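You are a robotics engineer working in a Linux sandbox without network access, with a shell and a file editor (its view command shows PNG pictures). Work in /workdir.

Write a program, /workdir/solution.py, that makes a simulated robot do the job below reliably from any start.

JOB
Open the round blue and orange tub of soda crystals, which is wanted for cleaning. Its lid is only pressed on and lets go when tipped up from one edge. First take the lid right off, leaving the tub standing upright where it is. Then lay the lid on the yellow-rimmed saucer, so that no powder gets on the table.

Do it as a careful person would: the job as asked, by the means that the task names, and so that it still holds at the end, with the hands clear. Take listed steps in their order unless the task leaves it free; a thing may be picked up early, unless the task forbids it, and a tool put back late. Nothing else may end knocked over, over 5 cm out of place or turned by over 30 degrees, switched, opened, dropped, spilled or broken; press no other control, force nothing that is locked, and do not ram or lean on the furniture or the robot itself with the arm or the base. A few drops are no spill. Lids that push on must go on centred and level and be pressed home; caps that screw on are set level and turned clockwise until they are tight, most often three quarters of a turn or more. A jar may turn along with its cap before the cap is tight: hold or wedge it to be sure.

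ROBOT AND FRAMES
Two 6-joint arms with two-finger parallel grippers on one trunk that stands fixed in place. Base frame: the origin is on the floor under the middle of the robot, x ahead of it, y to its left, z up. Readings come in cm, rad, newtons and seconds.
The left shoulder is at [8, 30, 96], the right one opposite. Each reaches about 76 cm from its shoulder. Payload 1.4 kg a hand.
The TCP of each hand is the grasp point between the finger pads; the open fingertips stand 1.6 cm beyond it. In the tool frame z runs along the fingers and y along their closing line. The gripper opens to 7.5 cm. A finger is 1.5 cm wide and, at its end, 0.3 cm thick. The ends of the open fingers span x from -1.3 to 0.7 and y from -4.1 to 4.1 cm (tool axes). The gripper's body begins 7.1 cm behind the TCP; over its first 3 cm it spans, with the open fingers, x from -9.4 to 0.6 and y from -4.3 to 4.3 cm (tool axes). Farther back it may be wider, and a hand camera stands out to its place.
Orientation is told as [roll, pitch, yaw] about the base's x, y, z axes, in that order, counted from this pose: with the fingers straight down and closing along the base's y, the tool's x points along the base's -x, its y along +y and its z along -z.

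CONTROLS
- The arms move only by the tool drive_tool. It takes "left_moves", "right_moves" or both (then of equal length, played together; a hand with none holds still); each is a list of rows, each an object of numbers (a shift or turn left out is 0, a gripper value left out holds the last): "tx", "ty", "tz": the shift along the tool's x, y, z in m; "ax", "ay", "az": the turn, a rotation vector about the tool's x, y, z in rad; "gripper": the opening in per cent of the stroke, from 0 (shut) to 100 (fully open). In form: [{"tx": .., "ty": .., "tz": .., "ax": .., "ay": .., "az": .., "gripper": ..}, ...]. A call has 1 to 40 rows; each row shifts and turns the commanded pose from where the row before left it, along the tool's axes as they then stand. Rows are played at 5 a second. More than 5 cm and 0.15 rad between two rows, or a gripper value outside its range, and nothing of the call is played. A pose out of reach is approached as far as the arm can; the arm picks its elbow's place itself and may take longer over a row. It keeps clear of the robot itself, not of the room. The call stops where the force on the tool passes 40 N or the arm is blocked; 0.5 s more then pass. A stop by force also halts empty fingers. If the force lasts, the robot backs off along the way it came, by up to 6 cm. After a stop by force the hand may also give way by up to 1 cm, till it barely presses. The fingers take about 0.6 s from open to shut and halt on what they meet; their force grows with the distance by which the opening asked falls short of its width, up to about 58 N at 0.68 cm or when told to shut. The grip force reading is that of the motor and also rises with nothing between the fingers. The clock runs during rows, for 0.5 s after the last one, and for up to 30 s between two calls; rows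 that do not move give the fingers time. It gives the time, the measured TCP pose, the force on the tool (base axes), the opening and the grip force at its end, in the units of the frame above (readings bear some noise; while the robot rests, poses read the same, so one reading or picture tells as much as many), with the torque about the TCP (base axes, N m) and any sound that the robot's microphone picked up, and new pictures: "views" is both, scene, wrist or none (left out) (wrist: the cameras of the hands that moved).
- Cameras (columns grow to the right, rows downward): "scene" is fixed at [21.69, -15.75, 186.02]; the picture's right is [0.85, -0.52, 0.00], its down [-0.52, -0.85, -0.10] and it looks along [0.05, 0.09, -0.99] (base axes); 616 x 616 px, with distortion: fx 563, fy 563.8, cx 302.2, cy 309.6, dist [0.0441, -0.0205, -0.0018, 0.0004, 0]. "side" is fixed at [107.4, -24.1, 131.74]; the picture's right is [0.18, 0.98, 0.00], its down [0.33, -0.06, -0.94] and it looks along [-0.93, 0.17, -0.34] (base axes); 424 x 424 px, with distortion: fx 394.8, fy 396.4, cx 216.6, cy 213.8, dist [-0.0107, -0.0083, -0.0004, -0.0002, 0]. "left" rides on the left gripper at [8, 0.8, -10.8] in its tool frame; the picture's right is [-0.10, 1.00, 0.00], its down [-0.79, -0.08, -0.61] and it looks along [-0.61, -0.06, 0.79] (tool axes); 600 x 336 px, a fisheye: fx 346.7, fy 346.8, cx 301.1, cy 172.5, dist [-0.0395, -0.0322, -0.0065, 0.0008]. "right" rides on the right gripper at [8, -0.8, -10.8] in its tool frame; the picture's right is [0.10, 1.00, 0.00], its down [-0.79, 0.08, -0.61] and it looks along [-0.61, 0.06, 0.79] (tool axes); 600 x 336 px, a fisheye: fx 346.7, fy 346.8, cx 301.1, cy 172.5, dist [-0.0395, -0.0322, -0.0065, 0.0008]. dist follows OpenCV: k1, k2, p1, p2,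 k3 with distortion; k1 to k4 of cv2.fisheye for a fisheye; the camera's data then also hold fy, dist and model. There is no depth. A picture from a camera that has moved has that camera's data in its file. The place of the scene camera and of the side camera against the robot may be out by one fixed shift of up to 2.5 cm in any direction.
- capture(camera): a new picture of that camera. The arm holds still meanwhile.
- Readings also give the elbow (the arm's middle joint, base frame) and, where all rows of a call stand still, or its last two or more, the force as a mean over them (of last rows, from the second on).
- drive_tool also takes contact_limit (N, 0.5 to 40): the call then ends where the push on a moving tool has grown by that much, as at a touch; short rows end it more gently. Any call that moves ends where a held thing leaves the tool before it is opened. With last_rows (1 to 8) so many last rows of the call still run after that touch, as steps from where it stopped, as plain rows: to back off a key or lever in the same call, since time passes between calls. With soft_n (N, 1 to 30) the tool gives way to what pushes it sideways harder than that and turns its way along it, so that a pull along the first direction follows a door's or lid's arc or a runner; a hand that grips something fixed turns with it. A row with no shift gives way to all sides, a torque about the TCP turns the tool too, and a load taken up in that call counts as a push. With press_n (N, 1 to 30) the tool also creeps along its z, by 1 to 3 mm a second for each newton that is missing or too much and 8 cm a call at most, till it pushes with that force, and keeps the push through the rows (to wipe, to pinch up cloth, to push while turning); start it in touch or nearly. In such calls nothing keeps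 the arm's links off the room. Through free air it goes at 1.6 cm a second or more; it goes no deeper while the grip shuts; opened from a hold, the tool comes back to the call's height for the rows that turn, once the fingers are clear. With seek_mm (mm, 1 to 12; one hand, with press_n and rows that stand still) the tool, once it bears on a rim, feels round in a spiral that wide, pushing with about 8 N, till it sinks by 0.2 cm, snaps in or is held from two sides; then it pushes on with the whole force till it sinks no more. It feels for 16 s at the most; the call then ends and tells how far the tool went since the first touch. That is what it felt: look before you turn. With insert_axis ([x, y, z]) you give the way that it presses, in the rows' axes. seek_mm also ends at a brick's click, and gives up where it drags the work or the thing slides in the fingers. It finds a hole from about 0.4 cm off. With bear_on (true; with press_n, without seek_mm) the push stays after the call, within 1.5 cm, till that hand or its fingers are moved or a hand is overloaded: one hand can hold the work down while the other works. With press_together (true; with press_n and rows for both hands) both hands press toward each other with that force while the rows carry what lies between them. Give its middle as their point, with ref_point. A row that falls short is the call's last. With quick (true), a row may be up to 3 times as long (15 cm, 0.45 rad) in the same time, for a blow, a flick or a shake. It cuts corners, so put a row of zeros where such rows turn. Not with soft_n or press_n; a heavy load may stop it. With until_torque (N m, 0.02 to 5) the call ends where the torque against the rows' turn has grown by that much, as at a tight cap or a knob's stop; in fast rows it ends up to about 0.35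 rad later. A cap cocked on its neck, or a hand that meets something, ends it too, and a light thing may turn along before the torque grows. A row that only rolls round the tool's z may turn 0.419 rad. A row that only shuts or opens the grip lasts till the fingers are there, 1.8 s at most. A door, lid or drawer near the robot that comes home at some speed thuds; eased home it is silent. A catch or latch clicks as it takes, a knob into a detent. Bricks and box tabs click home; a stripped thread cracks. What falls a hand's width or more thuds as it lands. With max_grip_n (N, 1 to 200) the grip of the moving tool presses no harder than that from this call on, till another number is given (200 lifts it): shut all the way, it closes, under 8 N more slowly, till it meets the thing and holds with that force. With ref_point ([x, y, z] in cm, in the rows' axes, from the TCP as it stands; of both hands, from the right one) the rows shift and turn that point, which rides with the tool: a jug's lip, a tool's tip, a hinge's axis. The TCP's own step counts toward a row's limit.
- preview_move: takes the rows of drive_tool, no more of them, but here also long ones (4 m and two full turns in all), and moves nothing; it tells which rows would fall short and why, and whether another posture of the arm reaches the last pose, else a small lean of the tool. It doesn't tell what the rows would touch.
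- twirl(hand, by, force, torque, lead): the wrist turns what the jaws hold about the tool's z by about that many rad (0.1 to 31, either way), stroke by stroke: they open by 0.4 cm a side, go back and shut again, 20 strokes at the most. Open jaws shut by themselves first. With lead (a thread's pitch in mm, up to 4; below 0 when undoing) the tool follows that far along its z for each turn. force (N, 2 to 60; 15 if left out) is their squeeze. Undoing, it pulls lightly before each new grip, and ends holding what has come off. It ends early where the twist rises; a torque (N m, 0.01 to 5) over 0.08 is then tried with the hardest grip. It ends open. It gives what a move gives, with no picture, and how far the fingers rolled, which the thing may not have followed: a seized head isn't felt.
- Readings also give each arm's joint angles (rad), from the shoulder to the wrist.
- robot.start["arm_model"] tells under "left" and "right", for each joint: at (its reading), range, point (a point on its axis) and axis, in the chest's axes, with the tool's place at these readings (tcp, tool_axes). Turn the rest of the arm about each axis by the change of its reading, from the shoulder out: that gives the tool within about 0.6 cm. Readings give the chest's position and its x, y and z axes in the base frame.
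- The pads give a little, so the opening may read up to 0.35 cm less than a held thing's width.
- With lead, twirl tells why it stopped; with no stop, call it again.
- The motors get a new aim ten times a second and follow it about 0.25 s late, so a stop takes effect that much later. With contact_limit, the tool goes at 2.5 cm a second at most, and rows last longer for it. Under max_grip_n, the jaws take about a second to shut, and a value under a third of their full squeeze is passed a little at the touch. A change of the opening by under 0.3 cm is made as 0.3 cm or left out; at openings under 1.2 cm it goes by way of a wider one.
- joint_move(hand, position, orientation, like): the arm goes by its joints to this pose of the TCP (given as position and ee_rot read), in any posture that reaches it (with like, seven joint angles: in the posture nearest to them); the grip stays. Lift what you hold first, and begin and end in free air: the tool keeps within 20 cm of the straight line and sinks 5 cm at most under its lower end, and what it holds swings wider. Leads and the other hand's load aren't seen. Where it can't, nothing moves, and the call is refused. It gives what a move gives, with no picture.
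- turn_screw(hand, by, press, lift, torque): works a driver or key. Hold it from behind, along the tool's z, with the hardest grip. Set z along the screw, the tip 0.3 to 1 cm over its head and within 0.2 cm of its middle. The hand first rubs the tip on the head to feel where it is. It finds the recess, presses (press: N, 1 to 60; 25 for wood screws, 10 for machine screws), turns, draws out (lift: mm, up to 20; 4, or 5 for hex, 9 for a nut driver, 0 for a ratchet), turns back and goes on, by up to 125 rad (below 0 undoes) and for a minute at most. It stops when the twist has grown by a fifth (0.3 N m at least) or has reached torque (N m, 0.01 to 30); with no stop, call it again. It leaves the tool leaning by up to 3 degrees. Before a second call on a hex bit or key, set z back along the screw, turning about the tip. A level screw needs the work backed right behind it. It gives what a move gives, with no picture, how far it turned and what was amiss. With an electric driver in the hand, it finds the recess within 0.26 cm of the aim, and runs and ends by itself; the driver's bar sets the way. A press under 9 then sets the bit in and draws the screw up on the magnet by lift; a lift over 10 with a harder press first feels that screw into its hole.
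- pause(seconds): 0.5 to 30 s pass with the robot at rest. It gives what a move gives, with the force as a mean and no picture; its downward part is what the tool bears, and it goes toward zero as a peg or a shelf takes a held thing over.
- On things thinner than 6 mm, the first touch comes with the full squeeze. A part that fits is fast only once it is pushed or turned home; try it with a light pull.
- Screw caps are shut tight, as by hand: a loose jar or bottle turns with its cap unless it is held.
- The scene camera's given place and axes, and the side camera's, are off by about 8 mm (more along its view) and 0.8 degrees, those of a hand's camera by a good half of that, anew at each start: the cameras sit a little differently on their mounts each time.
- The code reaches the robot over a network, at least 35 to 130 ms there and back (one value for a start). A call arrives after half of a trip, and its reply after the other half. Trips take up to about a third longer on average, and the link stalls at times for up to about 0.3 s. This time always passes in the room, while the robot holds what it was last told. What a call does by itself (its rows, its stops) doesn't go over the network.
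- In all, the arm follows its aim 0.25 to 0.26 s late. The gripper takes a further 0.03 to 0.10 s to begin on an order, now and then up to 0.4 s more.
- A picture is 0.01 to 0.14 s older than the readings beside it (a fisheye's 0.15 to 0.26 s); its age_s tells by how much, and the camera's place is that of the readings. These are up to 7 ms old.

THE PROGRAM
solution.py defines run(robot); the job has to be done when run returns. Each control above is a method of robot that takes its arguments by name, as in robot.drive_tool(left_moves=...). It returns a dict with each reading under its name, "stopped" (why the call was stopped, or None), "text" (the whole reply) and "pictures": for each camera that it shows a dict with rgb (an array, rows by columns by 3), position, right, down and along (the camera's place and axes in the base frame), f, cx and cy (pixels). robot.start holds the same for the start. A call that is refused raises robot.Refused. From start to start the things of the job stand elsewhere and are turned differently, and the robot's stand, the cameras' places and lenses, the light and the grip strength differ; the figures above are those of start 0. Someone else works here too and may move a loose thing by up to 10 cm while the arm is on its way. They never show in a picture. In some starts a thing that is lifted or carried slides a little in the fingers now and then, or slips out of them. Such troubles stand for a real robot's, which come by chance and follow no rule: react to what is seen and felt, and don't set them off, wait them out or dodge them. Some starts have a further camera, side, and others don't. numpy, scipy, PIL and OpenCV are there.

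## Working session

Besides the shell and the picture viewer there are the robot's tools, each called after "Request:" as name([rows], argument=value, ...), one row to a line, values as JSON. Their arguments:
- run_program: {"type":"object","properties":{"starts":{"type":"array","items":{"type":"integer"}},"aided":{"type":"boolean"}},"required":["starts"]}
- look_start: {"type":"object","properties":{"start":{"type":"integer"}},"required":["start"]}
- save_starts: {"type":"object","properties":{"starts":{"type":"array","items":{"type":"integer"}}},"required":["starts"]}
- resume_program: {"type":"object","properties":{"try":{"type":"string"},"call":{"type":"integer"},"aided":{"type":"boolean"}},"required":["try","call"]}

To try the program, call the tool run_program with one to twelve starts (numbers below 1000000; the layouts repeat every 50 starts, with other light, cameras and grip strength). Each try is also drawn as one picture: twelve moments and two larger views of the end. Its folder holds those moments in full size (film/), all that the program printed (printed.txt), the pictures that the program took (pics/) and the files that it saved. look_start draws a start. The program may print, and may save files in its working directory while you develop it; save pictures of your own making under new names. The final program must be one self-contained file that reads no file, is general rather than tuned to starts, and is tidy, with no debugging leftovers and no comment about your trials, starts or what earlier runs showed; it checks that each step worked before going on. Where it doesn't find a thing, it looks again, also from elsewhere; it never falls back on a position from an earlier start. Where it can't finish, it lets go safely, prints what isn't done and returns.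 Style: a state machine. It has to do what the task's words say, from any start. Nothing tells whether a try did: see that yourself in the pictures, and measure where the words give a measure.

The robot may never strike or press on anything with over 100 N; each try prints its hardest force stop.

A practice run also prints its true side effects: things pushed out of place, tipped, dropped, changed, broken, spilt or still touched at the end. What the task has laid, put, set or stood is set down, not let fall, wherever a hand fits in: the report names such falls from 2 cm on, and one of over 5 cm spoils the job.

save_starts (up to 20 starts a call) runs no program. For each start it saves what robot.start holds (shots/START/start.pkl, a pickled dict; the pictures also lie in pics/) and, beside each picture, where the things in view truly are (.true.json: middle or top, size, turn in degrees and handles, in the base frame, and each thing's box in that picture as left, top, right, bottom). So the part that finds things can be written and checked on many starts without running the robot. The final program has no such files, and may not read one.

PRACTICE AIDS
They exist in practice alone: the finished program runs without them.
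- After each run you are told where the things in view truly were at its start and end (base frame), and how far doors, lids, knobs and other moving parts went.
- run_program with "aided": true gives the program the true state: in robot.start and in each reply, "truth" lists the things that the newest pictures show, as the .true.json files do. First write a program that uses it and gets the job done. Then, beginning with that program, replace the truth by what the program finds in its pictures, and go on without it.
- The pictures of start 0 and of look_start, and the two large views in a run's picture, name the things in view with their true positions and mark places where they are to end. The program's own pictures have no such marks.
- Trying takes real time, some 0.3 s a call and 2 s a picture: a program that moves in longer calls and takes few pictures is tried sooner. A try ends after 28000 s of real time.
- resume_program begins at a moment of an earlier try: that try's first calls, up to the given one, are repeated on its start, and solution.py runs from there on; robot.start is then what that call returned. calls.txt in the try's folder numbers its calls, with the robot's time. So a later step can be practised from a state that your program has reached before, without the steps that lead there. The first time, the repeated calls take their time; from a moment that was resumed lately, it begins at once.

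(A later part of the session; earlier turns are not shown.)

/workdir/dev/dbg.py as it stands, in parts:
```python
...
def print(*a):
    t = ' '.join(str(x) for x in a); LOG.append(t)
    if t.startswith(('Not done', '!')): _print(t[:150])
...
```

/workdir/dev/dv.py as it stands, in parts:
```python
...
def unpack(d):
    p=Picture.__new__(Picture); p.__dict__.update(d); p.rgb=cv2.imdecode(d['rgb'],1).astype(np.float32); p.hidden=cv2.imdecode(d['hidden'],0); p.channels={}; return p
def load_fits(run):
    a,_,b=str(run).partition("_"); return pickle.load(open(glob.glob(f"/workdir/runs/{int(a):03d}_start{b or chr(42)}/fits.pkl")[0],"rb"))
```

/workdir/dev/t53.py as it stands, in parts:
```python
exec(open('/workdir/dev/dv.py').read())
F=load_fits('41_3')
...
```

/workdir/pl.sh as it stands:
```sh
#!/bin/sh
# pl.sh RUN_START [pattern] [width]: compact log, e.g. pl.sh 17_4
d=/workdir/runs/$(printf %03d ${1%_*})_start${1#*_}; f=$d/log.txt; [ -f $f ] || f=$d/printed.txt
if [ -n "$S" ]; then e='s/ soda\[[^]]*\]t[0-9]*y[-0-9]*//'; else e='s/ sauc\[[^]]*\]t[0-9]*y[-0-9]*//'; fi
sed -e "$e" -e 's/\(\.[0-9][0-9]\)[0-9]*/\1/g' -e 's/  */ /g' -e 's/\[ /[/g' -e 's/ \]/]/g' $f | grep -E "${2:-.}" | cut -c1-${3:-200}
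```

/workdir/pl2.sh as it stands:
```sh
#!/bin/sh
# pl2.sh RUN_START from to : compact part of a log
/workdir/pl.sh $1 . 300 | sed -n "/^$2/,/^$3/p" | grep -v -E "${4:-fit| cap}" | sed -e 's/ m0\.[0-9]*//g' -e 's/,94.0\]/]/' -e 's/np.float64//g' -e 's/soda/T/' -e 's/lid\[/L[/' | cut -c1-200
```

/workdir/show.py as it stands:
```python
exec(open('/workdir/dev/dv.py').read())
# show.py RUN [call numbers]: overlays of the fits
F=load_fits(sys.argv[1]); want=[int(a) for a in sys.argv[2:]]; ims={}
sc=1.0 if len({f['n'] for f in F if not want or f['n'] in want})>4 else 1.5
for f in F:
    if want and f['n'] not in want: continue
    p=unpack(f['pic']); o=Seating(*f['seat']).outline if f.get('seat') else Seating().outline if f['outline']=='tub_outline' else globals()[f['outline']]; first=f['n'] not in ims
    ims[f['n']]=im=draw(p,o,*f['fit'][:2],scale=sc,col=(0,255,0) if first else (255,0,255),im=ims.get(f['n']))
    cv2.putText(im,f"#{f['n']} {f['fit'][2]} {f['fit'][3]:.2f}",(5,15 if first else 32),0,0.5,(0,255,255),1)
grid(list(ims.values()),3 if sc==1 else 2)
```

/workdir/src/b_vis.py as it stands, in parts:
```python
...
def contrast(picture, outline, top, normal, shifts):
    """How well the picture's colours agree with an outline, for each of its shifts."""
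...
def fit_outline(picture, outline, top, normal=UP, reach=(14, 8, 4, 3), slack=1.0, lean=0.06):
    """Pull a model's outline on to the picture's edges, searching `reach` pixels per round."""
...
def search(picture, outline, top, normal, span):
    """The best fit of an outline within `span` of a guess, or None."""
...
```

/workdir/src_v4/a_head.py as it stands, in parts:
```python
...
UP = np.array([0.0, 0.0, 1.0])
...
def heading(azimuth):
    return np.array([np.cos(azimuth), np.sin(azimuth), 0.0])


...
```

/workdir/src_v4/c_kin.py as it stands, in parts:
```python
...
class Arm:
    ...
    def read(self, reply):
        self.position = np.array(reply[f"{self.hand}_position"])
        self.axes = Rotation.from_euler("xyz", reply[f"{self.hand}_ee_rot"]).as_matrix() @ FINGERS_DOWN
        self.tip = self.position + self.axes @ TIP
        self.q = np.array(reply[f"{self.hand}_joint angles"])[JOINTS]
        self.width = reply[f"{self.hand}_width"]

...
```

```bash
cd /workdir && cat dev/t33.py | head -30; python3 dev/t33.py '041_start53'; cat dev/t47.py; cat dev/t10.py
```

```text
import re,sys,glob,numpy as np
def T(l):
    m=re.search(r'soda\[([-\d.]+),([-\d.]+),[\d.]+\]t(\d+)y([-\d]+)',l); return m and np.array([float(x) for x in m.groups()])
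for pat in sys.argv[1:]:
  for d in sorted(glob.glob('runs/'+pat)):
    L=open(d+'/log.txt').read().split('\n'); st=None; cur=None; out=[]; plan=''; seg=None; tilt=0
    def close():
        if st and seg is not None and cur is not None:
            m=np.hypot(*(cur-seg)[:2]); y=(cur[3]-seg[3]+180)%360-180
            if m>0.25 or abs(y)>4 or tilt>1: out.append(f"{st}:{m:.1f}/{y:.0f}"+(f"/t{tilt:.0f}" if tilt>1 else ''))
    for l in L:
        if re.fullmatch('[a-z_]+',l): close(); st=l; seg=cur; tilt=0
        t=T(l)
        if t is not None:
            cur=t; tilt=max(tilt,t[2])
            if seg is None: seg=t
        if 'PLAN' in l and '|' in l:
            m=re.findall(r'(\w)\w+ in (-?\d+) hd (-?\d+) dip (-?\d+) s([-\d.]+)',l); plan=' '.join(f"{a}{b}sl{(int(c)-int(b)+180)%360-180}s{float(e):.2f}" for a,b,c,_,e in m[:1])+f" b{m[1][2]}d{m[1][3]}"
        if 'POPPED' in l: out.append(f"[{plan} Q{float(l.split()[-1]):.0f}{'+' if 'True' in l else '-'}]"); plan=''
    close(); print(d[5:].replace('_start','_'),' '.join(out))
041_53 [l-88sl30s0.96 b54d28 Q5-] [l-88sl30s0.96 b54d28 Q5-] [ Q9-] [l-88sl36s0.96 b54d28 Q5-] [ Q3-] [ Q9-] survey:7.3/8 [l-110sl36s0.98 b40d36 Q10-] [ Q10+]
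exec(open('dev/dv.py').read()); exec(open('src/d_plan.py').read())
from multiprocessing import Pool
class A: solve=Arm.solve
def qmax(a,lay,pry):
    q=a.arm.solve(*a.pose(lay.tub)); k=a.arm.kin
    for Q in np.arange(4,40,0.5):
        aim=q+Q*a.give(q)+(k.give(q,(min(0.2*Q,5)+0.7)*UP) if pry else 0)
        if k.strain(q,aim)>1.05 or not k.reaches(aim,-0.02): break
    return Q
def one(i):
    s=pickle.load(open(f'shots/{i}/start.pkl','rb')); t={}
    for f in glob.glob(f'shots/{i}/pics/*.true.json'): t.update({x['name']:np.array(x['centre']) for x in json.load(open(f))['things']})
    arms=[]
    for h in HANDS:
        a=A(); a.hand=h; a.kin=Kinematics(s,h); a.offset=np.zeros(3); a.lean=turn([0,-0.03,0]); arms.append(a)
    tub,sau=t['lid']+.5*UP,t['saucer']+UP; far=max(flat_distance(a.kin.point[0],tub) for a in arms)
    o=f'{i:2d} {tub[:2].round()} far{far:.0f} sau{flat_distance(tub,sau):.0f}'; d=None
    for sh in (0,2,4,6):
        lay=Layout(tub-(sh*d if sh else 0),sau,Seating()); t0=time.time()
        p,b=plan_clamp(arms,lay,[]); d=p.ahead if d is None else d
        o+=f" | {p.arm.hand[0]}{np.degrees(azimuth_of(p.ahead)):4.0f} Q{qmax(p,lay,1):4.1f}/{qmax(b,lay,0):4.1f} c{p.hardship(lay)+b.hardship(lay):4.1f}"
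    return far,o+f' {time.time()-t0:.1f}s'
if __name__=='__main__':
    for _,o in sorted(Pool(8).map(one,range(36))): print(o)
exec(open('dev/dv.py').read()); exec(open('src/d_plan.py').read())
class A: solve=Arm.solve
def desc(a,lay):
    tip,R=a.pose(lay.tub); q=a.arm.kin.solve(tip-a.arm.lean@R@TIP,a.arm.lean@R); g=a.give(q)*18; c,r=a.arm.kin.balls(q)
    lo=(c[1:,2]-r[1:]).min()-88.6
    ram=t.get('ramekin'); rm=np.maximum(np.hypot(*(c-ram)[:,:2].T)-4.2,c[:,2]-93.1)-r
    return f"{a.arm.hand[0]} p{np.degrees(azimuth_of(a.push+1e-3*a.ahead)):4.0f} h{np.degrees(azimuth_of(R[:,2])):4.0f} d{-np.degrees(np.arcsin(R[2,2])):3.0f} s{R[2,1]:4.1f} m{a.arm.kin.margin(q):.2f} Q{18/a.arm.kin.strain(q,q+g):.0f} c{a.hardship(lay):.1f} lo{lo:.1f} ram{rm.min():3.0f}"
ims=[]
for i in (map(int,sys.argv[1:]) if sys.argv[1:] else range(36)):
    s=pickle.load(open(f'shots/{i}/start.pkl','rb'))
    t={}
    for f in glob.glob(f'shots/{i}/pics/*.true.json'): t.update({x['name']:np.array(x['centre']) for x in json.load(open(f))['things']})
    t.setdefault('ramekin',np.array([200.,0,0]))
    arms=[]
    for h in HANDS:
        a=A(); a.hand=h; a.kin=Kinematics(s,h); a.offset=np.zeros(3); a.lean=turn([0,-float(os.environ.get('LEAN',0)),0]); arms.append(a)
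    tub,sau=t['lid']+.5*UP,t['saucer']+UP
    lay=Layout(tub,sau,Seating()); t0=time.time()
    try:
        p,b=plan_clamp(arms,lay,[]); n,=plan_pinch(arms,lay,[]); c,l=plan_lay(n.arm,lay,np.sign(n.axes[2,1]))
        print(f'{i:2d}',lay.tub[:2].round(),desc(p,lay),'|',desc(b,lay),'|',desc(n,lay)[:1],desc(n,lay)[8:30],f'lay{np.degrees(l.azimuth):.0f} c{c:.1f} {time.time()-t0:.0f}s')
    except Setback as e: print(i,lay.tub,e)
```

```bash
cd /workdir && ./pl.sh 41_53 . 300 | grep -v -E " cap|fit|locate|discs|marks" | sed -e 's/np.float64//g' -e 's/ lid\[.*//' -e 's/,94.0\]/]/' > /tmp/l.txt; n=$(grep -n "unclamp: the left" /tmp/l.txt | cut -d: -f1); sed -n "$((n-48)),$((n+10))p" /tmp/l.txt | cut -c1-180; LEAN=0.03 python3 dev/t10.py 2 3 21 11 6 9
```

```text
 #153 t180 | r [66.37 -25.05 95.27] e[-0.31 -0.08 0.56] w7.51 F[-4 0 0] m0.23 soda[69.6,-20.4]t0y-131
 #154 t181 | r [66.4 -25.04 95.31] e[-0.23 -0.17 0.45] w7.51 F[-2 0 1] m0.23 soda[69.6,-20.4]t0y-131
 #155 t182 | r [66.38 -25.08 95.14] e[-0.25 -0.17 0.36] w7.51 F[-7 1 -1] m0.22 soda[69.6,-20.4]t0y-131
 #156 t184 | l [70.65 -14.16 96.39] e[0.11 0.19 0.96] w1.29 F[-7 5 1] m0.10 | r [66.9 -24.23 95.05] e[-0.25 -0.08 0.4] w7.51 F[-7 1 0] m0.17 soda[69.6,-20.4]t0y-131
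 #157 t185 | r [67.35 -24.44 94.84] e[-0.12 -0.01 0.03] w7.51 F[-6 0 0] m0.16 soda[69.6,-20.4]t0y-131
 #158 t186 | r [67.1 -24.3 95.74] e[-0.02 -0.31 -0.97] w7.51 F[4 -2 1] m0.17 soda[69.6,-20.4]t0y-131
 #159 t187 | l [70.81 -14.85 96.15] e[0.2 0.35 0.76] w1.29 F[-6 4 1] m0.03 | r [67.66 -23.61 96.2] e[-0.04 -0.22 0.84] w7.51 F[0 -1 1] m0.09 soda[69.6,-20.4]t0y-131
 #160 t188 | r [67.57 -23.68 95.55] e[-0.15 -0.07 -0.35] w7.51 F[-1 -1 0] m0.12 soda[69.6,-20.4]t0y-131
 #161 t189 | l [70.86 -15.07 96.07] e[1.41 1.77 0.55] w1.29 F[1 3 1] m0.00 | r [67.55 -23.42 95.38] e[0.34 -1.42 -0.13] w7.51 F[-9 0 -3] m0.14 soda[69.6,-20.4]t0y-131
 SQUEEZE 2.62 [(array([9., -9., -1.]), 0.74), (array([-1., 2., 0.]), 0.3)]
pry
 #162 t191 | l [71.07 -15. 96.58] e[1.54 1.88 -0.55] w1.78 F[3 1 0] m-0.02 soda[69.6,-20.4]t0y-131
 #164 t192 | l [71.13 -14.86 96.64] e[1.59 2.02 -0.47] w4.07 F[-3 6 1] m-0.02 soda[69.6,-20.4]t0y-131
 lid_gap 0.03
 #166 t193 | l [71.19 -14.91 96.29] e[1.65 1.96 -0.83] w4.59 F[-1 5 0] m-0.02 soda[69.6,-20.4]t0y-131
 lid_gap -2.22e-16
 #168 t194 | l [70.49 -15.2 94.] e[1.05 1.63 -1.46] w1.26 F[2 0 -2] m0.01 soda[69.7,-20.4]t0y-132
 POPPED False 2.62
unclamp
 #169 t196 | l [70.68 -14.93 94.06] e[0.07 0.26 -1.26] w1.26 F[2 -2 -1] m0.01 | r [67.7 -23.65 95.58] e[-0.03 -0.03 -0.32] w7.51 F[7 -1 1] m0.13 soda[69.7,-20.5]t0y-133
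 #170 t197 | l [70.66 -14.74 94.82] e[-0.05 0.13 -2.24] w1.26 F[3 -3 -3] m0.05 soda[69.7,-20.5]t0y-133
 #171 t198 | l [70.53 -14.97 95.03] e[0.01 0.19 -2.79] w1.26 F[-5 3 -2] m0.04 soda[69.7,-20.5]t0y-133
 #172 t200 | l [70.82 -14.75 95.76] e[-0.06 0.02 -3.13] w1.26 F[4 -2 -3] m0.03 soda[69.7,-20.5]t0y-133
 #173 t201 | l [70.74 -14.96 95.84] e[0.25 0.23 -2.] w1.26 F[0 0 -2] m0.03 soda[69.7,-20.5]t0y-133
 #174 t203 | l [70.38 -11.76 95.08] e[-0.11 -0.03 -2.35] w1.26 F[0 -1 -2] m0.33 | r [65.97 -26.04 95.17] e[0.27 0.16 -0.93] w7.51 F[5 0 0] m0.26 soda[69.7,-20.5]t0y-133
clamp
 #176 t204 | l [71.05 -12.95 96.56] e[0.26 0.5 0.83] w1.26 F[-2 1 0] m0.15 soda[69.7,-20.5]t0y-133
 #178 t205 | r [66.66 -25.22 95.43] e[-0.12 -0.2 0.26] w7.51 F[-16 2 -3] m0.19 soda[69.7,-20.5]t0y-133
 #179 t206 | l [70.69 -14.42 96.31] e[0.05 0.16 0.79] w1.26 F[-4 3 1] m0.07 | r [67.21 -24.36 95.41] e[-0.11 -0.15 0.34] w7.51 F[-8 1 -2] m0.14 soda[69.7,-20.5]t0y-133
 #180 t208 | r [67.2 -24.5 95.39] e[-0.06 0.02 0.65] w7.51 F[-1 0 1] m0.15 soda[69.7,-20.5]t0y-133
 #181 t208 | r [67.22 -24.33 95.18] e[-0.05 -0.14 0.44] w7.51 F[-4 0 0] m0.13 soda[69.7,-20.5]t0y-133
 #182 t210 | r [67.28 -24.62 95.26] e[-0.09 0. -0.88] w7.51 F[7 -1 -1] m0.14 soda[69.7,-20.5]t0y-133
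 #183 t211 | l [71.03 -14.91 96.85] e[0.23 0.38 1.12] w1.26 F[2 -1 1] m-0.01 | r [67.84 -23.81 95.96] e[0.01 -0.27 0.77] w7.51 F[-5 0 1] m0.05 soda[69.7,-20.5]t0y-133
 #184 t212 | l [71.09 -14.73 96.] e[0.05 0.16 0.91] w1.26 F[-2 -1 1] m-0.01 soda[69.7,-20.5]t0y-133
 #185 t213 | l [70.83 -15.08 95.84] e[1.09 1.64 0.59] w1.26 F[-2 3 2] m-0.01 | r [67.78 -23.45 95.08] e[0.53 -1.7 0.31] w7.51 F[8 -3 1] m0.08 soda[69.7,-20.5]t0y-133
 #186 t214 | l [70.68 -15.2 95.73] e[2.28 3.28 0.31] w1.26 F[-1 5 1] m0.00 | r [67.7 -23.33 95.02] e[1.07 -3.31 0.66] w7.51 F[-8 -3 0] m0.08 soda[69.7,-20.5]t0y-133
 #187 t215 | l [70.62 -15.38 95.44] e[3.6 4.8 -0.15] w1.26 F[1 8 0] m-0.01 | r [67.56 -23.2 94.76] e[1.6 -4.87 0.79] w7.51 F[-9 -6 -1] m0.06 soda[69.7,-20.4]t0y-132
 SQUEEZE 8.66 [(array([-5., -4., 1.]), 0.82), (array([1., 9., -2.]), 0.56)]
pry
 #188 t216 | l [70.85 -15.2 97.33] e[3.72 5.03 -1.07] w1.74 F[-4 10 0] m-0.02 soda[69.8,-20.5]t1y-133
 #190 t218 | l [71.05 -15.12 96.01] e[3.91 5.11 -2.39] w3.92 F[0 8 0] m-0.03 soda[69.8,-20.5]t0y-133
 lid_gap 0.03
 #192 t219 | l [71.19 -14.87 98.85] e[4.04 5.35 0.4] w4.44 F[-2 8 2] m-0.03 soda[69.8,-20.5]t0y-133
 lid_gap 0.03
 #194 t220 | l [71.21 -15.22 98.44] e[4.16 4.95 2.71] w1.37 F[6 4 0] m-0.03 soda[69.8,-20.5]t0y-133
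 POPPED False 8.66
unclamp
 #195 t222 | l [71.57 -14.48 101.22] e[0.51 0.4 5.96] w1.37 F[-2 2 5] m-0.03 | r [67.88 -23.69 94.89] e[0.05 -0.14 -0.28] w7.51 F[0 0 0] m0.06 soda[69.8,-20.5]t0y-133
! unclamp: the left arm does not reach
recover
 #196 t223 | l [71.46 -14.54 98.28] e[0.4 0.34 3.13] w1.33 F[-3 2 4] m-0.03 soda[69.8,-20.5]t0y-133
 #197 t224 | r [67.88 -23.68 94.89] e[0.05 -0.13 -0.28] w7.51 F[4 -1 1] m0.06 soda[69.8,-20.5]t0y-133
! recover: the left arm does not reach
recover
survey
 #198 t230 | l [34.33 30.03 107.02] e[0.53 0.09 0.02] w1.37 F[4 -1 3] m0.19 | r [34.18 -29.9 107.18] e[0.37 0.02 0.17] w7.51 F[2 -2 2] m0.19 soda[66.8,-13.8]t0y-125
sight_tub
 PLAN [68.23 -12.78 100.03] [65.77 -0.36 90.83] left in -102 hd -72 dip 3 s0.96 off[0. 0. -0.76] | right in 40 hd 40 dip 36 s0.00 off[0. 0. -0.4] [(2.4), (0.4)]
 #202 t239 | l [66.54 0.23 110.88] e[-0.21 0.23 0.22] w7.47 F[-4 1 0] m0.35 | r [55.21 -19.22 108.81] e[-0.38 -0.33 0.19] w7.51 F[-6 -1 -3] m0.20 soda[66.8,-13.8]t0y-125
 2 [ 68. -23.] l p -88 h -68 d -3 s 1.0 m0.06 Q11 c5.5 lo3.2 ram123 | r p  92 h  54 d 36 s 0.0 m0.25 Q17 c0.8 lo5.2 ram132 | l h -68 d  2 s 1.0 m0.32 lay10 c0.2 1s
 3 [ 69. -21.] l p -88 h -68 d -3 s 1.0 m0.07 Q13 c4.8 lo3.2 ram121 | r p  92 h  54 d 36 s 0.0 m0.13 Q16 c1.6 lo5.2 ram130 | l h -68 d  2 s 1.0 m0.34 lay-40 c0.2 1s
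21 [ 72. -11.] l p -95 h -65 d -2 s 1.0 m0.24 Q13 c2.3 lo3.5 ram 31 | r p  85 h  55 d 28 s 0.0 m0.16 Q16 c1.5 lo3.1 ram 16 | r h -23 d  2 s 1.0 m0.41 lay50 c0.2 1s
11 [65. -3.] l p -95 h -65 d -2 s-1.0 m0.28 Q20 c1.0 lo2.2 ram126 | r p  85 h  65 d 36 s 0.0 m0.27 Q19 c0.2 lo5.3 ram131 | l h -68 d  2 s-1.0 m0.34 lay-40 c0.2 1s
 6 [68. 13.] r p  92 h  63 d -6 s-1.0 m0.59 Q15 c1.6 lo2.1 ram124 | l p -87 h -58 d 36 s 0.0 m0.31 Q17 c0.6 lo5.2 ram130 | r h   7 d  2 s-1.0 m0.48 lay20 c0.2 1s
 9 [ 53. -12.] l p-102 h -82 d -3 s 1.0 m0.33 Q20 c0.4 lo3.2 ram 35 | r p  78 h  78 d 36 s 0.0 m0.43 Q22 c0.0 lo5.4 ram 15 | l h -75 d  2 s-1.0 m0.40 lay-70 c1.0 1s/workdir/dev/t10.py:7: RuntimeWarning: divide by zero encountered in scalar divide
  return f"{a.arm.hand[0]} p{np.degrees(azimuth_of(a.push+1e-3*a.ahead)):4.0f} h{np.degrees(azimuth_of(R[:,2])):4.0f} d{-np.degrees(np.arcsin(R[2,2])):3.0f} s{R[2,1]:4.1f} m{a.arm.kin.margin(q):.2f} Q{18/a.arm.kin.strain(q,q+g):.0f} c{a.hardship(lay):.1f} lo{lo:.1f} ram{rm.min():3.0f}"
```

```bash
cd /workdir
timeout 500 python3 dev/t47.py 2>/dev/null | tail -12; ./pl2.sh 41_16 sight_lid carry | sed -e 's/ F\[[^]]*\]//' | cut -c1-170 | head -90
```

```text
17 [61. -7.] far66 sau28 | l -95 Q21.5/23.5 c 0.5 | l -95 Q22.0/23.5 c 0.6 | l -88 Q23.5/21.0 c 0.5 | l -95 Q22.5/22.5 c 0.3 3.8s
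 8 [ 52. -18.] far67 sau42 | l -88 Q21.5/28.5 c 0.3 | l -80 Q22.5/28.0 c 0.1 | l -88 Q20.0/29.5 c 0.0 | l -95 Q20.0/32.0 c 0.0 5.9s
11 [65. -3.] far67 sau28 | l -95 Q20.0/20.5 c 1.3 | l-102 Q19.5/22.5 c 1.4 | l -95 Q17.0/19.5 c 1.4 | l -95 Q17.5/19.0 c 1.4 4.1s
20 [ 55. -17.] far67 sau40 | l -95 Q21.0/29.0 c 0.0 | l -95 Q21.5/29.0 c 0.0 | l -88 Q23.5/27.5 c 0.1 | l -95 Q20.5/28.5 c 0.0 4.5s
10 [ 61. -14.] far71 sau25 | l -88 Q19.5/22.5 c 0.2 | l -88 Q20.0/22.0 c 0.2 | l -95 Q21.0/24.0 c 0.4 | l -95 Q21.5/24.0 c 0.4 4.1s
29 [ 58. -20.] far72 sau31 | l -88 Q20.0/25.0 c 0.3 | l -88 Q19.0/25.0 c 0.2 | l -88 Q19.5/24.5 c 0.2 | l -88 Q20.0/24.5 c 0.2 2.6s
31 [ 66. -12.] far74 sau34 | l -88 Q18.0/18.5 c 1.3 | l -88 Q18.0/18.5 c 1.2 | l -88 Q18.5/18.5 c 1.2 | l-102 Q15.5/21.5 c 1.4 1.3s
 6 [68. 13.] far75 sau29 | r  92 Q15.0/18.5 c 2.3 | r  92 Q16.0/18.5 c 2.3 | r 107 Q14.0/22.0 c 2.3 | r 107 Q14.5/22.0 c 2.4 5.3s
26 [ 63. -20.] far76 sau32 | l -88 Q18.0/21.0 c 0.6 | l -88 Q18.0/20.5 c 0.5 | l -88 Q18.5/20.5 c 0.6 | l -95 Q19.0/22.5 c 1.1 4.5s
21 [ 72. -11.] far78 sau21 | l -95 Q13.5/17.0 c 3.7 | l -95 Q13.5/17.0 c 3.9 | l -95 Q13.5/16.5 c 4.2 | l-102 Q13.0/17.5 c 3.3 2.8s
 3 [ 69. -21.] far81 sau20 | l -88 Q12.0/17.5 c 6.3 | l -88 Q13.5/17.5 c 4.1 | l -95 Q12.0/18.5 c 3.9 | l -95 Q13.0/18.5 c 3.1 3.5s
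 2 [ 68. -23.] far81 sau25 | l -88 Q11.0/18.0 c 6.4 | l -88 Q12.5/18.0 c 4.1 | l -95 Q14.5/19.0 c 3.4 | l -95 Q14.5/19.0 c 2.5 3.3s
sight_lid
 PLAN [53.05 -15.66 98.17] [54.73 18.16 88.97] right in 45 hd 45 dip 2 s1.00 off[0. 0. 2.44]
 #69 t88 | r [44.41 -21.64 110.45] e[0.2 0.03 0.34] w7.50 T[51.8,-14.4]t0y131 L[51.8,-14.4,99.3]t0y130
 seating [0. 0. 0.] [0. 0. 0.]
 locate [50.16 -14.17 100.74]
 PLAN [53.05 -15.66 98.17] [54.73 18.16 88.97] right in 38 hd 38 dip 2 s1.00 off[-2.9 1.49 2.57]
 #71 t90 | r [40.78 -19.06 110.33] e[0.17 -0.09 0.1] w3.02 T[51.8,-14.4]t0y131 L[51.8,-14.4,99.3]t0y130
 seating [0. 0. 0.] [0. 0. 0.]
 locate [50.42 -13.89 101.04]
 #73 t94 | r [43.85 -18.84 100.37] e[-0.04 -0.07 0.22] w3.02 T[51.8,-14.4]t0y131 L[51.8,-14.4,99.3]t0y130
pinch
 locate [50.04 -14.04 101.33]
 #75 t96 | r [44.14 -18.44 100.91] e[-0.22 -0.04 -0.51] w3.02 T[51.8,-14.4]t0y131 L[51.8,-14.4,99.3]t0y130
 locate [50.01 -14.07 101.42]
 #77 t99 | r [45.05 -18.04 101.] e[-0.15 -0.11 -0.02] w3.02 T[51.8,-14.4]t0y131 L[51.8,-14.4,99.3]t0y130
 #78 t100 | r [45.73 -17.44 100.85] e[-0.3 -0.2 0.11] w3.02 T[51.9,-14.3]t0y131 L[51.9,-14.3,99.3]t0y130
 #79 t102 | r [45.87 -17.35 100.84] e[-0.16 -0.11 0.11] w0.88 T[52.2,-14.1]t0y131 L[52.2,-14.2,99.7]t5y130
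free
 #81 t104 | r [45.82 -17.42 102.11] e[-0.09 -0.03 -0.54] w0.88 T[52.2,-14.1]t0y131 L[52.0,-14.0,100.9]t4y130
 lid_gap 1.39
draw
 #83 t106 | r [45.91 -17.33 104.38] e[-0.05 -0.05 -0.57] w0.88 T[52.2,-14.1]t0y131 L[52.1,-14.1,103.1]t4y130
 #84 t108 | r [43.63 -19.04 104.17] e[0.25 0.08 -0.31] w0.88 T[52.2,-14.1]t0y131 L[49.9,-15.7,103.0]t3y130
 #85 t110 | r [43.69 -19.07 100.87] e[0.12 -0.05 0.13] w0.88 T[52.2,-14.1]t0y131 L[50.0,-15.7,99.7]t3y130
 #86 t111 | r [43.69 -19.02 100.97] e[0. -0.03 -0.51] w0.88 T[52.2,-14.1]t0y131 L[50.0,-15.7,99.7]t3y130
 #87 t113 | r [43.72 -19.01 101.28] e[0.03 -0.01 -0.21] w2.98 T[52.2,-14.1]t0y131 L[50.0,-15.8,99.5]t8y130
 #89 t116 | r [45.97 -17.42 100.73] e[-0.15 -0.14 0.05] w2.98 T[52.2,-14.1]t0y131 L[50.0,-15.8,99.5]t8y130
! draw: the tub has come along with the lid
recover
 #90 t117 | r [45.97 -17.42 100.73] e[-0.15 -0.14 0.05] w2.98 T[52.2,-14.1]t0y131 L[50.0,-15.8,99.5]t8y130
 #91 t119 | r [41.4 -20.63 100.82] e[0.27 0.08 -0.19] w2.98 T[52.2,-14.1]t0y131 L[50.0,-15.8,99.5]t8y130
survey
 #92 t124 | l [33.97 30.14 106.82] e[0.15 -0.06 -0.19] w1.30 | r [33.88 -29.91 106.94] e[0.05 -0.01 -0.08] w2.98 F[-4 1 -6] T[52.2,-14.1]t0y131 L[50.0,-15.8,99.5]t8y130
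 discs [(array([53. , 18.2]), 6.62, 1.2, 3), (array([52.2, -18.5]), 6.12, 1.1, 83)]
sight_lid
 PLAN [51.37 -17.11 98.17] [54.73 18.16 88.97] right in -15 hd -15 dip 2 s-1.00 off[0. 0. 3.25]
 #96 t131 | r [38.71 -17.03 112.83] e[0.17 0.15 0.01] w7.50 T[52.2,-14.1]t0y131 L[50.0,-15.8,99.5]t8y130
 seating [0. 0. 0.] [0. 0. 0.]
 locate [47.85 -16.75 99.52]
 PLAN [51.37 -17.11 98.17] [54.73 18.16 88.97] left in -82 hd -82 dip 2 s-1.00 off[0. 0. 2.26]
 #98 t140 | l [47.48 -4.75 112.31] e[0.12 0.17 0.46] w3.00 | r [33.81 -29.92 106.87] e[-0.01 0. -0.15] w7.50 F[-2 0 -2] T[52.2,-14.1]t0y131 L[50.0,-15.8,99.5]t8y130
 seating [-2.38 -1.58 0.19] [-6.12 -4.24 -1.19]
 locate [50.09 -16.67 99.55]
 #100 t145 | l [48.9 -8.68 99.07] e[-0.23 0.21 0.19] w3.00 T[52.2,-14.1]t0y131 L[50.0,-15.8,99.5]t8y130
pinch
 locate [50.2 -16.7 99.94]
 #102 t146 | l [49.29 -9.48 99.56] e[-0.16 0.25 0.48] w3.00 T[52.2,-14.1]t0y131 L[50.0,-15.8,99.5]t8y130
 #103 t147 | l [49.41 -10.03 99.54] e[-0.07 0.56 0.6] w3.00 T[52.2,-14.4]t0y132 L[50.0,-16.0,99.5]t8y131
 #104 t148 | l [49.43 -10.05 99.57] e[0.3 0.4 -0.3] w2.98 T[52.3,-14.4]t0y132 L[50.0,-16.0,99.5]t8y131
 #105 t150 | l [49.26 -10.12 99.46] e[0.14 0.34 -0.4] w0.00 T[52.3,-14.5]t0y132 L[50.0,-16.2,99.5]t8y130
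! pinch: the fingers missed the lid's rim
recover
 #106 t152 | l [49.24 -10.15 99.44] e[0.12 0.31 -0.42] w3.00 T[52.3,-14.5]t0y132 L[50.0,-16.2,99.5]t8y130
 #107 t154 | l [48.82 -5.8 99.16] e[0.11 -0.2 -0.7] w3.00 T[52.3,-14.5]t0y132 L[50.0,-16.2,99.5]t8y130
survey
 #108 t158 | l [33.98 30.04 106.61] e[0.17 -0.15 -0.4] w3.00 | r [33.84 -29.97 106.95] e[0.02 -0.05 -0.07] w7.50 F[-1 1 -2] T[52.3,-14.5]t0y132 L[50.0,-16.2,99.5]t8y130
 discs [(array([53. , 18.2]), 6.62, 1.2, 2), (array([52.2, -19.]), 6.12, 1.11, 85)]
sight_lid
 PLAN [51.37 -17.59 98.17] [54.73 18.16 88.97] left in -68 hd -68 dip 2 s-1.00 off[0. 0. 1.76]
 #112 t165 | l [43.26 -4.86 113.81] e[0.09 0.21 0.56] w7.48 T[52.3,-14.5]t0y132 L[50.0,-16.2,99.5]t8y130
 seating [-3.01 -0.92 0.71] [-7.69 -1.33 -1.2]
 locate [50.77 -17.72 100.39]
 PLAN [51.37 -17.59 98.17] [54.73 18.16 88.97] left in -15 hd -15 dip 2 s-1.00 off[-0.6 -0.14 2.21]
 #114 t170 | l [35.69 -16.47 113.44] e[-0.15 0.16 -0.23] w3.00 T[52.3,-14.5]t0y132 L[50.0,-16.2,99.5]t8y130
 seating [-2.47 -1.73 0.03] [-9.56 -4.78 -0.92]
 locate [51.7 -16.17 100.72]
 #116 t176 | l [43.9 -14.03 99.75] e[-0.18 -0.06 0.61] w3.00 T[52.3,-14.5]t0y132 L[50.0,-16.2,99.5]t8y130
pinch
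 locate [50.51 -16.5 100.37]
 #118 t178 | l [43.49 -14.55 99.07] e[0.01 0.28 0.01] w3.00 T[52.3,-14.5]t0y132 L[50.0,-16.2,99.5]t8y130
 locate [50.19 -16.78 100.47]
 #120 t181 | l [43.13 -14.98 99.21] e[0.04 0.12 -0.75] w3.00 T[52.3,-14.5]t0y132 L[50.0,-16.2,99.5]t8y130
 #121 t182 | l [44. -15.12 99.42] e[-0.24 0.15 0.31] w3.00 T[52.3,-14.5]t0y132 L[50.0,-16.2,99.5]t8y130
 #122 t184 | l [46.94 -15.85 99.32] e[-0.29 0.15 0.48] w3.00 T[52.3,-14.5]t0y132 L[50.0,-16.2,99.5]t8y130
 #123 t186 | l [47.11 -16.14 100.41] e[-0.13 -0.14 1.53] w0.82 T[52.4,-14.5]t0y132 L[50.1,-16.3,100.1]t4y131
free
 #125 t189 | l [47.17 -16.12 101.33] e[-0.04 0.05 -1.18] w0.80 T[52.4,-14.5]t0y132 L[50.0,-16.3,100.6]t8y130
 #126 t191 | l [47.08 -16.13 102.04] e[0.05 0.06 -1.33] w0.80 T[52.4,-14.5]t0y132 L[50.1,-16.2,101.2]t8y131
draw
 #127 t192 | l [47.18 -16.1 104.] e[0.01 0.01 -1.25] w0.80 T[52.4,-14.5]t0y132 L[50.0,-16.3,103.2]t8y130
 #128 t193 | l [46.3 -15.9 104.09] e[0.22 -0.14 -0.68] w0.80 T[52.4,-14.5]t0y132 L[49.3,-16.0,103.3]t8y131
 #129 t196 | l [46.27 -15.89 101.05] e[0.05 0.02 1.] w0.80 T[52.4,-14.5]t0y132 L[49.3,-16.0,100.4]t7y131
 #130 t197 | l [46.22 -15.92 100.86] e[0. -0.01 0.81] w2.98 T[52.4,-14.5]t0y132 L[49.2,-16.0,99.8]t0y131
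regrip
 #132 t199 | l [46.23 -15.87 100.26] e[0.02 -0. 0.85] w2.98 T[52.4,-14.5]t0y132 L[49.2,-16.0,99.6]t4y131
 #133 t200 | l [46.99 -16.09 99.82] e[-0.3 0.04 0.34] w2.98 T[52.4,-14.5]t0y132 L[49.3,-16.0,99.5]t7y132
 #134 t202 | l [46.97 -16.22 100.29] e[-0.08 0.01 -1.2] w2.98 T[52.4,-14.5]t0y132 L[49.3,-16.0,99.6]t4y132
 #135 t204 | l [47.07 -16.23 101.06] e[0.02 0. -0.46] w0.70 T[52.4,-14.5]t0y132 L[49.4,-16.0,100.4]t7y132
lift
 #136 t206 | l [47.1 -16.09 106.76] e[-0.01 -0.02 -1.27] w0.70 T[52.4,-14.5]t0y132 L[49.3,-16.0,106.0]t9y131
```

```bash
cd /workdir && ./pl.sh 41_16 . 200 | sed -n '/#80 cap/,/#89/p' | grep -E "fit|cap" | cut -c1-120; python3 show.py 41_16 80 82 88 101
```

```text
 #80 cap right soda[52.2,-14.1,94.0]t0y131 lid[52.2,-14.2,99.7]t5y130
 fit tub [50.43 -13.94 101.58] d[0.46 0.14 -0.08] n[-3.21 -0.43] 83 0.78
 #82 cap right soda[52.2,-14.1,94.0]t0y131 lid[52.0,-14.0,100.9]t4y130
 fit body [50.75 -14.08 101.56] d[0.31 -0.14 -0.02] n[-2.85 -0.24] 79 0.88
 #88 cap right soda[52.2,-14.1,94.0]t0y131 lid[50.0,-15.8,99.5]t8y130
 fit body [48.33 -14.69 102.82] d[-1.37 -0.66 0.57] n[-4.57 -4.59] 51 0.72
 fit body [48.19 -14.77 102.88] d[1.04 -0.85 0.36] n[-5.15 -5.] 51 0.73
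 fit body [52.46 -14.41 102.87] d[-0.89 -0.6 0.03] n[-4.85 -4.06] 48 0.44
 fit body [50.51 -13.38 102.99] d[-1.28 -0.77 0.63] n[-4.91 -6.19] 36 0.50
```

View /workdir/v/a.png

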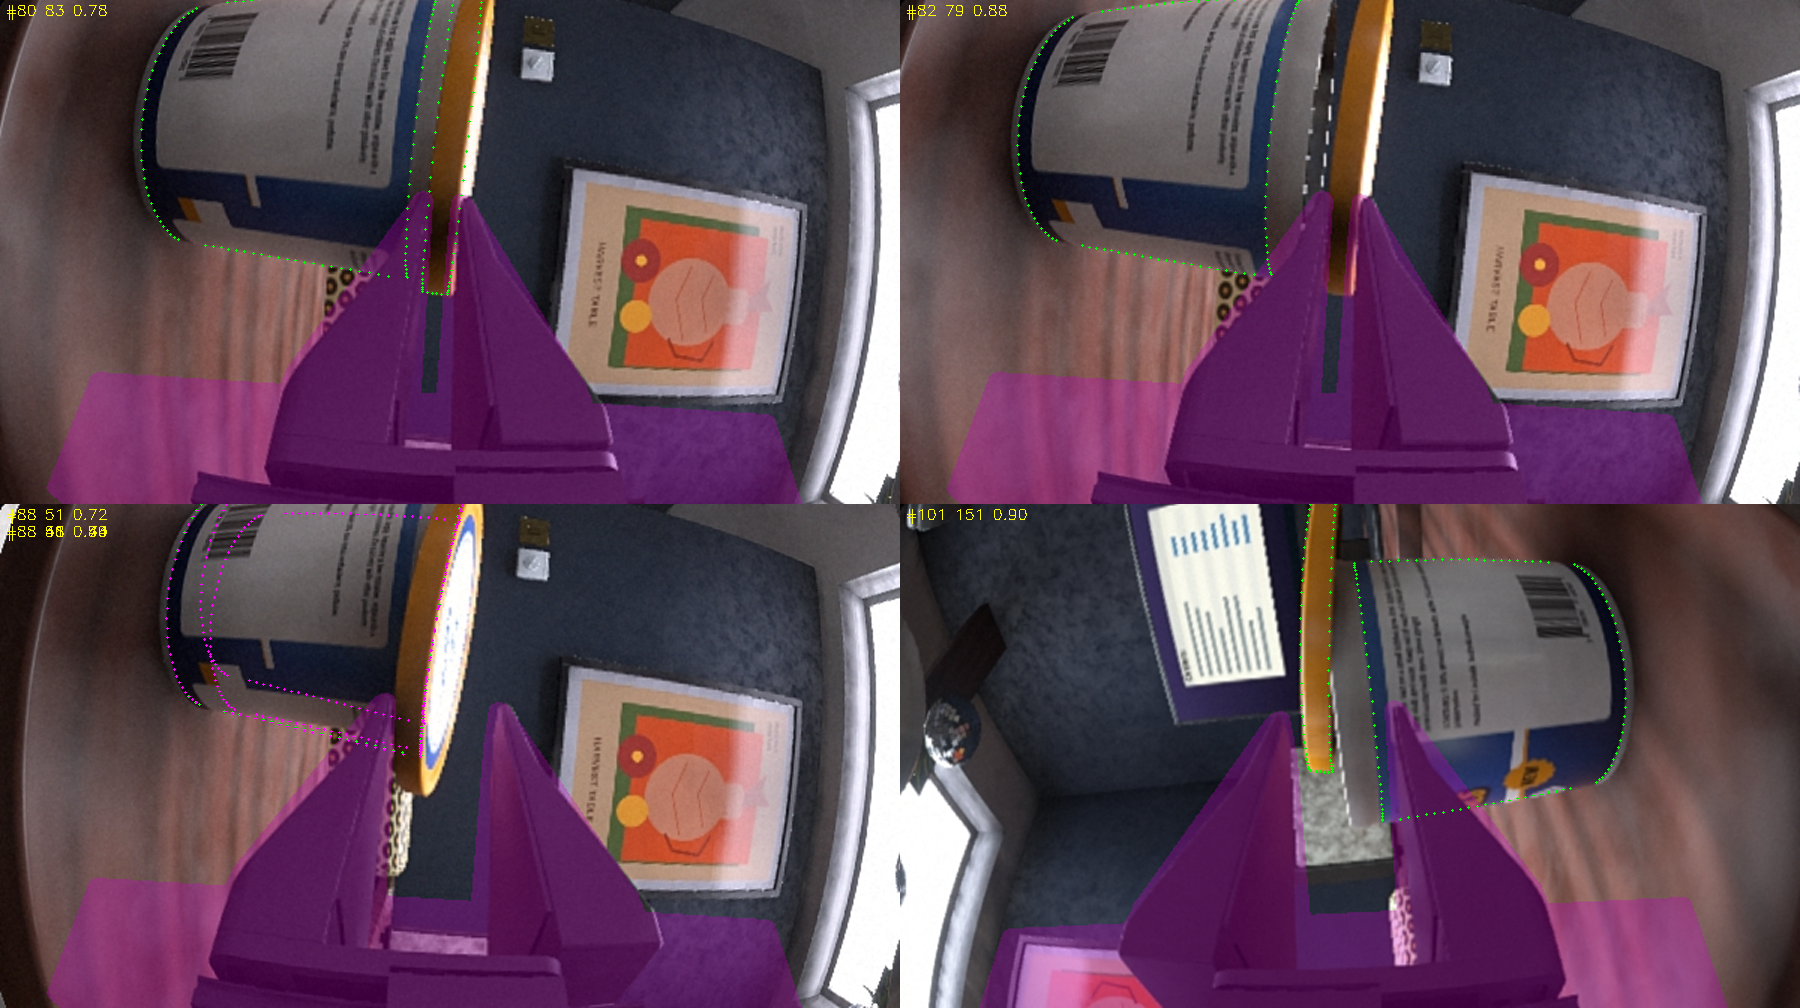

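```bash
cd /workdir && cat > dev/t54.py <<'EOF'
import glob,json,re,collections,numpy as np
P=[]
for i in range(36):
    t={}
    for f in glob.glob(f'shots/{i}/pics/*.true.json'): t.update({x['name']:np.array(x['centre']) for x in json.load(open(f))['things']})
    p=t['lid'][:2]; d=sorted(np.hypot(p[0]-8,p[1]-s) for s in (30,-30)); P.append((d[1],d[0],i,p))
print(' '.join(f"{i}:({p[0]:.0f},{p[1]:.0f})f{a:.0f}n{b:.0f}" for a,b,i,p in sorted(P,key=lambda x:x[0])))
Q=collections.defaultdict(list)
for d in sorted(glob.glob('runs/03[5-9]*')+glob.glob('runs/04*')):
    try: L=open(d+'/log.txt').read()
    except: continue
    Q[int(d.split('start')[1])].append(''.join(f"{float(q):.0f}{'+' if b=='True' else '-'}" for b,q in re.findall(r'POPPED (\w+) ([\d.]+)',L)))
print(' | '.join(f"{k}: {' '.join(v)}" for k,v in sorted(Q.items())))
EOF
python3 dev/t54.py
```

```text
0:(43,-1)f46n45 33:(40,-12)f53n37 34:(50,5)f55n49 22:(46,-11)f56n42 24:(38,-17)f56n33 35:(39,-16)f56n34 4:(36,-20)f58n30 18:(54,-5)f58n53 28:(44,-16)f58n39 30:(38,-20)f58n32 7:(51,-11)f60n47 16:(51,-14)f61n46 13:(52,-13)f61n48 9:(53,-12)f62n49 23:(56,-9)f62n52 27:(54,-11)f62n50 1:(48,-18)f62n42 14:(60,-5)f62n57 15:(52,-14)f62n47 32:(54,-13)f63n49 12:(50,-17)f63n43 25:(60,-7)f64n57 5:(46,-22)f64n39 19:(60,-8)f65n56 17:(61,-7)f65n58 8:(52,-18)f65n46 11:(65,-3)f66n63 20:(55,-17)f66n48 10:(61,-14)f69n55 29:(58,-20)f71n51 31:(66,-12)f72n61 6:(68,13)f73n62 26:(63,-20)f74n56 21:(72,-11)f76n67 3:(69,-21)f79n62 2:(68,-23)f80n60
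0: 12+ 12-18-25+ 15+ | 1: 12+ | 2: 25+   8+ | 3: 12+ 7+  8-5- | 4: 15-21-23+ 15-21+ | 5: 15-21+ | 6: 12+ 12+ | 7: 15+ | 8: 12+ 12+ 12-18-19+ 15-18+ 15-18-20+ | 9: 15+ 15+ | 10: 12+ | 11: 12+ 12+ 12+ 12-16+ 12+ | 12: 15+ | 13: 15+ | 14: 12+ | 15: 15+ | 16: 15-18+ | 17: 15+ | 18: 15+ | 20: 15+ | 21: 12+ 10+ 10+ | 27: 15+ | 29: 12-18+ 12+ | 52: 8+ | 53: 5-5-9-5-3-9-10-10+ | 61: 12-13+ | 66: 15-21+ 15+ | 69: 15+ 15+ | 71: 10+ | 72: 15+ | 73: 15+ | 74: 15+21+ | 75: 15+ 15+ | 76: 15+ | 77: 15+ | 78: 15+ | 80: 15+ | 83: 15+ | 85: 15+ 15+
```

```bash
cd /workdir && cat > dev/t55.py <<'EOF'
exec(open('/workdir/dev/dv.py').read())
import re
for d in sorted(glob.glob('runs/04[01]*')):
    L=open(d+'/log.txt').read().split('\n'); F=pickle.load(open(d+'/fits.pkl','rb')); st=None
    for l in L:
        if re.fullmatch('[a-z_]+',l): st=l; first=True
        m=re.search(r'PLAN .* in (-?\d+) hd',l)
        if m and '|' not in l: ahead=heading(np.radians(int(m[1])))
        m=re.match(r'  #(\d+) cap',l)
        if m and st=='free' and first: seen=[f for f in F if f['n']==int(m[1])][0]; first=False
        if m and st=='draw':
            p=unpack([f for f in F if f['n']==int(m[1])][0]['pic']); top,n=seen['fit'][:2]; top=top-seen['seat'][0]; o=''
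            for k in (0,-2.8,2.8):
                f=fit_outline(p,body_outline,top+k*ahead,n,reach=(8,4,3),slack=0.3,lean=0.02); o+=f' | {k:4} {f.found:3} {f.share:.2f} d{(f.top-top)@ahead:4.1f} z{(f.top-top)[2]:4.1f}'
            sh=np.arange(-4.5,4.6,0.3); g=np.array([[a,b,c] for a in sh for b in (-.4,0,.4) for c in (-.5,-.25,0,.25)]); S=g@np.array([ahead,np.cross(UP,ahead),UP])
            c=contrast(p,body_outline,top,n,S).reshape(len(sh),-1).max(1)
            print(d[5:].replace('_start','_').ljust(7),o,f'| best {sh[c.argmax()]:4.1f} {c.max():.1f} rival {c[abs(sh-sh[c.argmax()])>1.4].max():.1f}')
EOF
python3 dev/t55.py
```

```text
040_11   |    0  55 0.85 d 0.4 z-0.4 | -2.8  16 0.27 d-2.6 z-0.0 |  2.8  22 0.33 d 2.8 z 0.6 | best  0.3 4.5 rival 2.5
040_2    |    0  45 0.74 d-0.1 z-0.1 | -2.8  24 0.36 d-2.9 z 0.2 |  2.8  22 0.33 d 2.7 z 0.4 | best  0.3 3.8 rival 1.9
040_21   |    0  56 0.71 d-0.3 z 0.0 | -2.8  33 0.31 d-2.0 z 0.3 |  2.8  29 0.41 d 0.5 z 0.1 | best  0.3 4.6 rival 2.1
040_27   |    0  67 0.86 d 0.1 z-0.1 | -2.8  34 0.36 d-1.2 z 0.2 |  2.8  28 0.38 d 1.9 z 0.3 | best -0.0 4.6 rival 2.5
040_6    |    0  70 0.72 d-0.2 z 0.0 | -2.8  40 0.49 d-2.4 z 0.7 |  2.8  38 0.38 d 2.8 z-1.0 | best -0.0 6.1 rival 3.4
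040_66   |    0  71 0.68 d-0.2 z-0.0 | -2.8  38 0.36 d-2.9 z 0.0 |  2.8  43 0.37 d 3.7 z-0.6 | best  0.3 5.5 rival 3.6
040_69   |    0  63 0.80 d-0.5 z 0.2 | -2.8  34 0.42 d-2.8 z 0.6 |  2.8  34 0.49 d 0.2 z 0.5 | best -0.0 4.1 rival 2.2
040_75   |    0  69 0.88 d-0.2 z-0.1 | -2.8  36 0.38 d-2.1 z 0.1 |  2.8  36 0.48 d 3.6 z-0.5 | best -0.0 4.3 rival 2.7
040_8    |    0  81 0.75 d-0.1 z-0.1 | -2.8  38 0.37 d-4.1 z 0.5 |  2.8  47 0.43 d 2.7 z 0.3 | best  0.3 6.4 rival 4.0
040_85   |    0  64 0.88 d 0.5 z-0.5 | -2.8  16 0.24 d-2.8 z-0.2 |  2.8  26 0.37 d 2.7 z-0.1 | best  0.6 4.7 rival 3.1
040_9    |    0  67 0.87 d 0.4 z-0.3 | -2.8  21 0.28 d-2.9 z-0.1 |  2.8  37 0.44 d 3.3 z-0.6 | best  0.3 4.7 rival 2.5
041_0    |    0  62 0.83 d 0.3 z-0.2 | -2.8  31 0.42 d-2.7 z 0.5 |  2.8  38 0.53 d 2.8 z-0.3 | best -0.0 3.4 rival 2.4
041_11   |    0  55 0.83 d 0.4 z-0.3 | -2.8  19 0.30 d-3.1 z 0.1 |  2.8  21 0.30 d 2.5 z-0.2 | best  0.6 4.4 rival 2.1
041_16   |    0  64 0.83 d 0.4 z-0.1 | -2.8  27 0.29 d 0.6 z-0.6 |  2.8  52 0.66 d 4.1 z-0.6 | best -0.0 3.8 rival 2.8
041_16   |    0  78 0.85 d 0.7 z-0.4 | -2.8  39 0.44 d 0.3 z-0.8 |  2.8  42 0.44 d 3.6 z-0.6 | best -0.0 3.9 rival 2.6
041_2    |    0  51 0.61 d-0.1 z-0.0 | -2.8  27 0.33 d-2.9 z 0.3 |  2.8  28 0.33 d 2.0 z 0.1 | best  0.3 4.5 rival 2.7
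041_21   |    0  61 0.82 d-0.2 z-0.0 | -2.8  45 0.45 d-0.1 z-0.2 |  2.8  24 0.34 d 2.1 z-0.0 | best  0.3 4.8 rival 2.9
041_4    |    0  83 0.75 d-0.2 z-0.1 | -2.8  39 0.41 d-2.0 z 0.1 |  2.8  36 0.46 d 2.1 z-0.3 | best -0.0 4.0 rival 2.6
041_52   |    0  63 0.77 d-0.9 z 0.3 | -2.8  39 0.37 d-3.0 z 0.5 |  2.8  34 0.46 d-0.5 z 0.5 | best  0.3 4.6 rival 2.9
041_53   |    0  63 0.62 d-0.0 z-0.1 | -2.8  44 0.42 d-3.2 z 0.1 |  2.8  41 0.38 d 4.2 z-1.3 | best -0.0 5.6 rival 4.0
041_61   |    0  69 0.80 d-0.0 z-0.2 | -2.8  25 0.31 d-3.0 z 0.1 |  2.8  19 0.22 d 2.7 z-0.1 | best -0.0 5.1 rival 3.0
041_71   |    0  60 0.71 d-0.0 z-0.0 | -2.8  43 0.48 d-3.5 z 0.7 |  2.8  13 0.15 d 2.7 z-0.0 | best  0.3 4.8 rival 3.5
041_8    |    0  74 0.69 d-0.0 z 0.0 | -2.8  45 0.43 d-2.7 z-0.0 |  2.8  47 0.42 d 2.0 z 0.5 | best  0.3 6.0 rival 3.9
```

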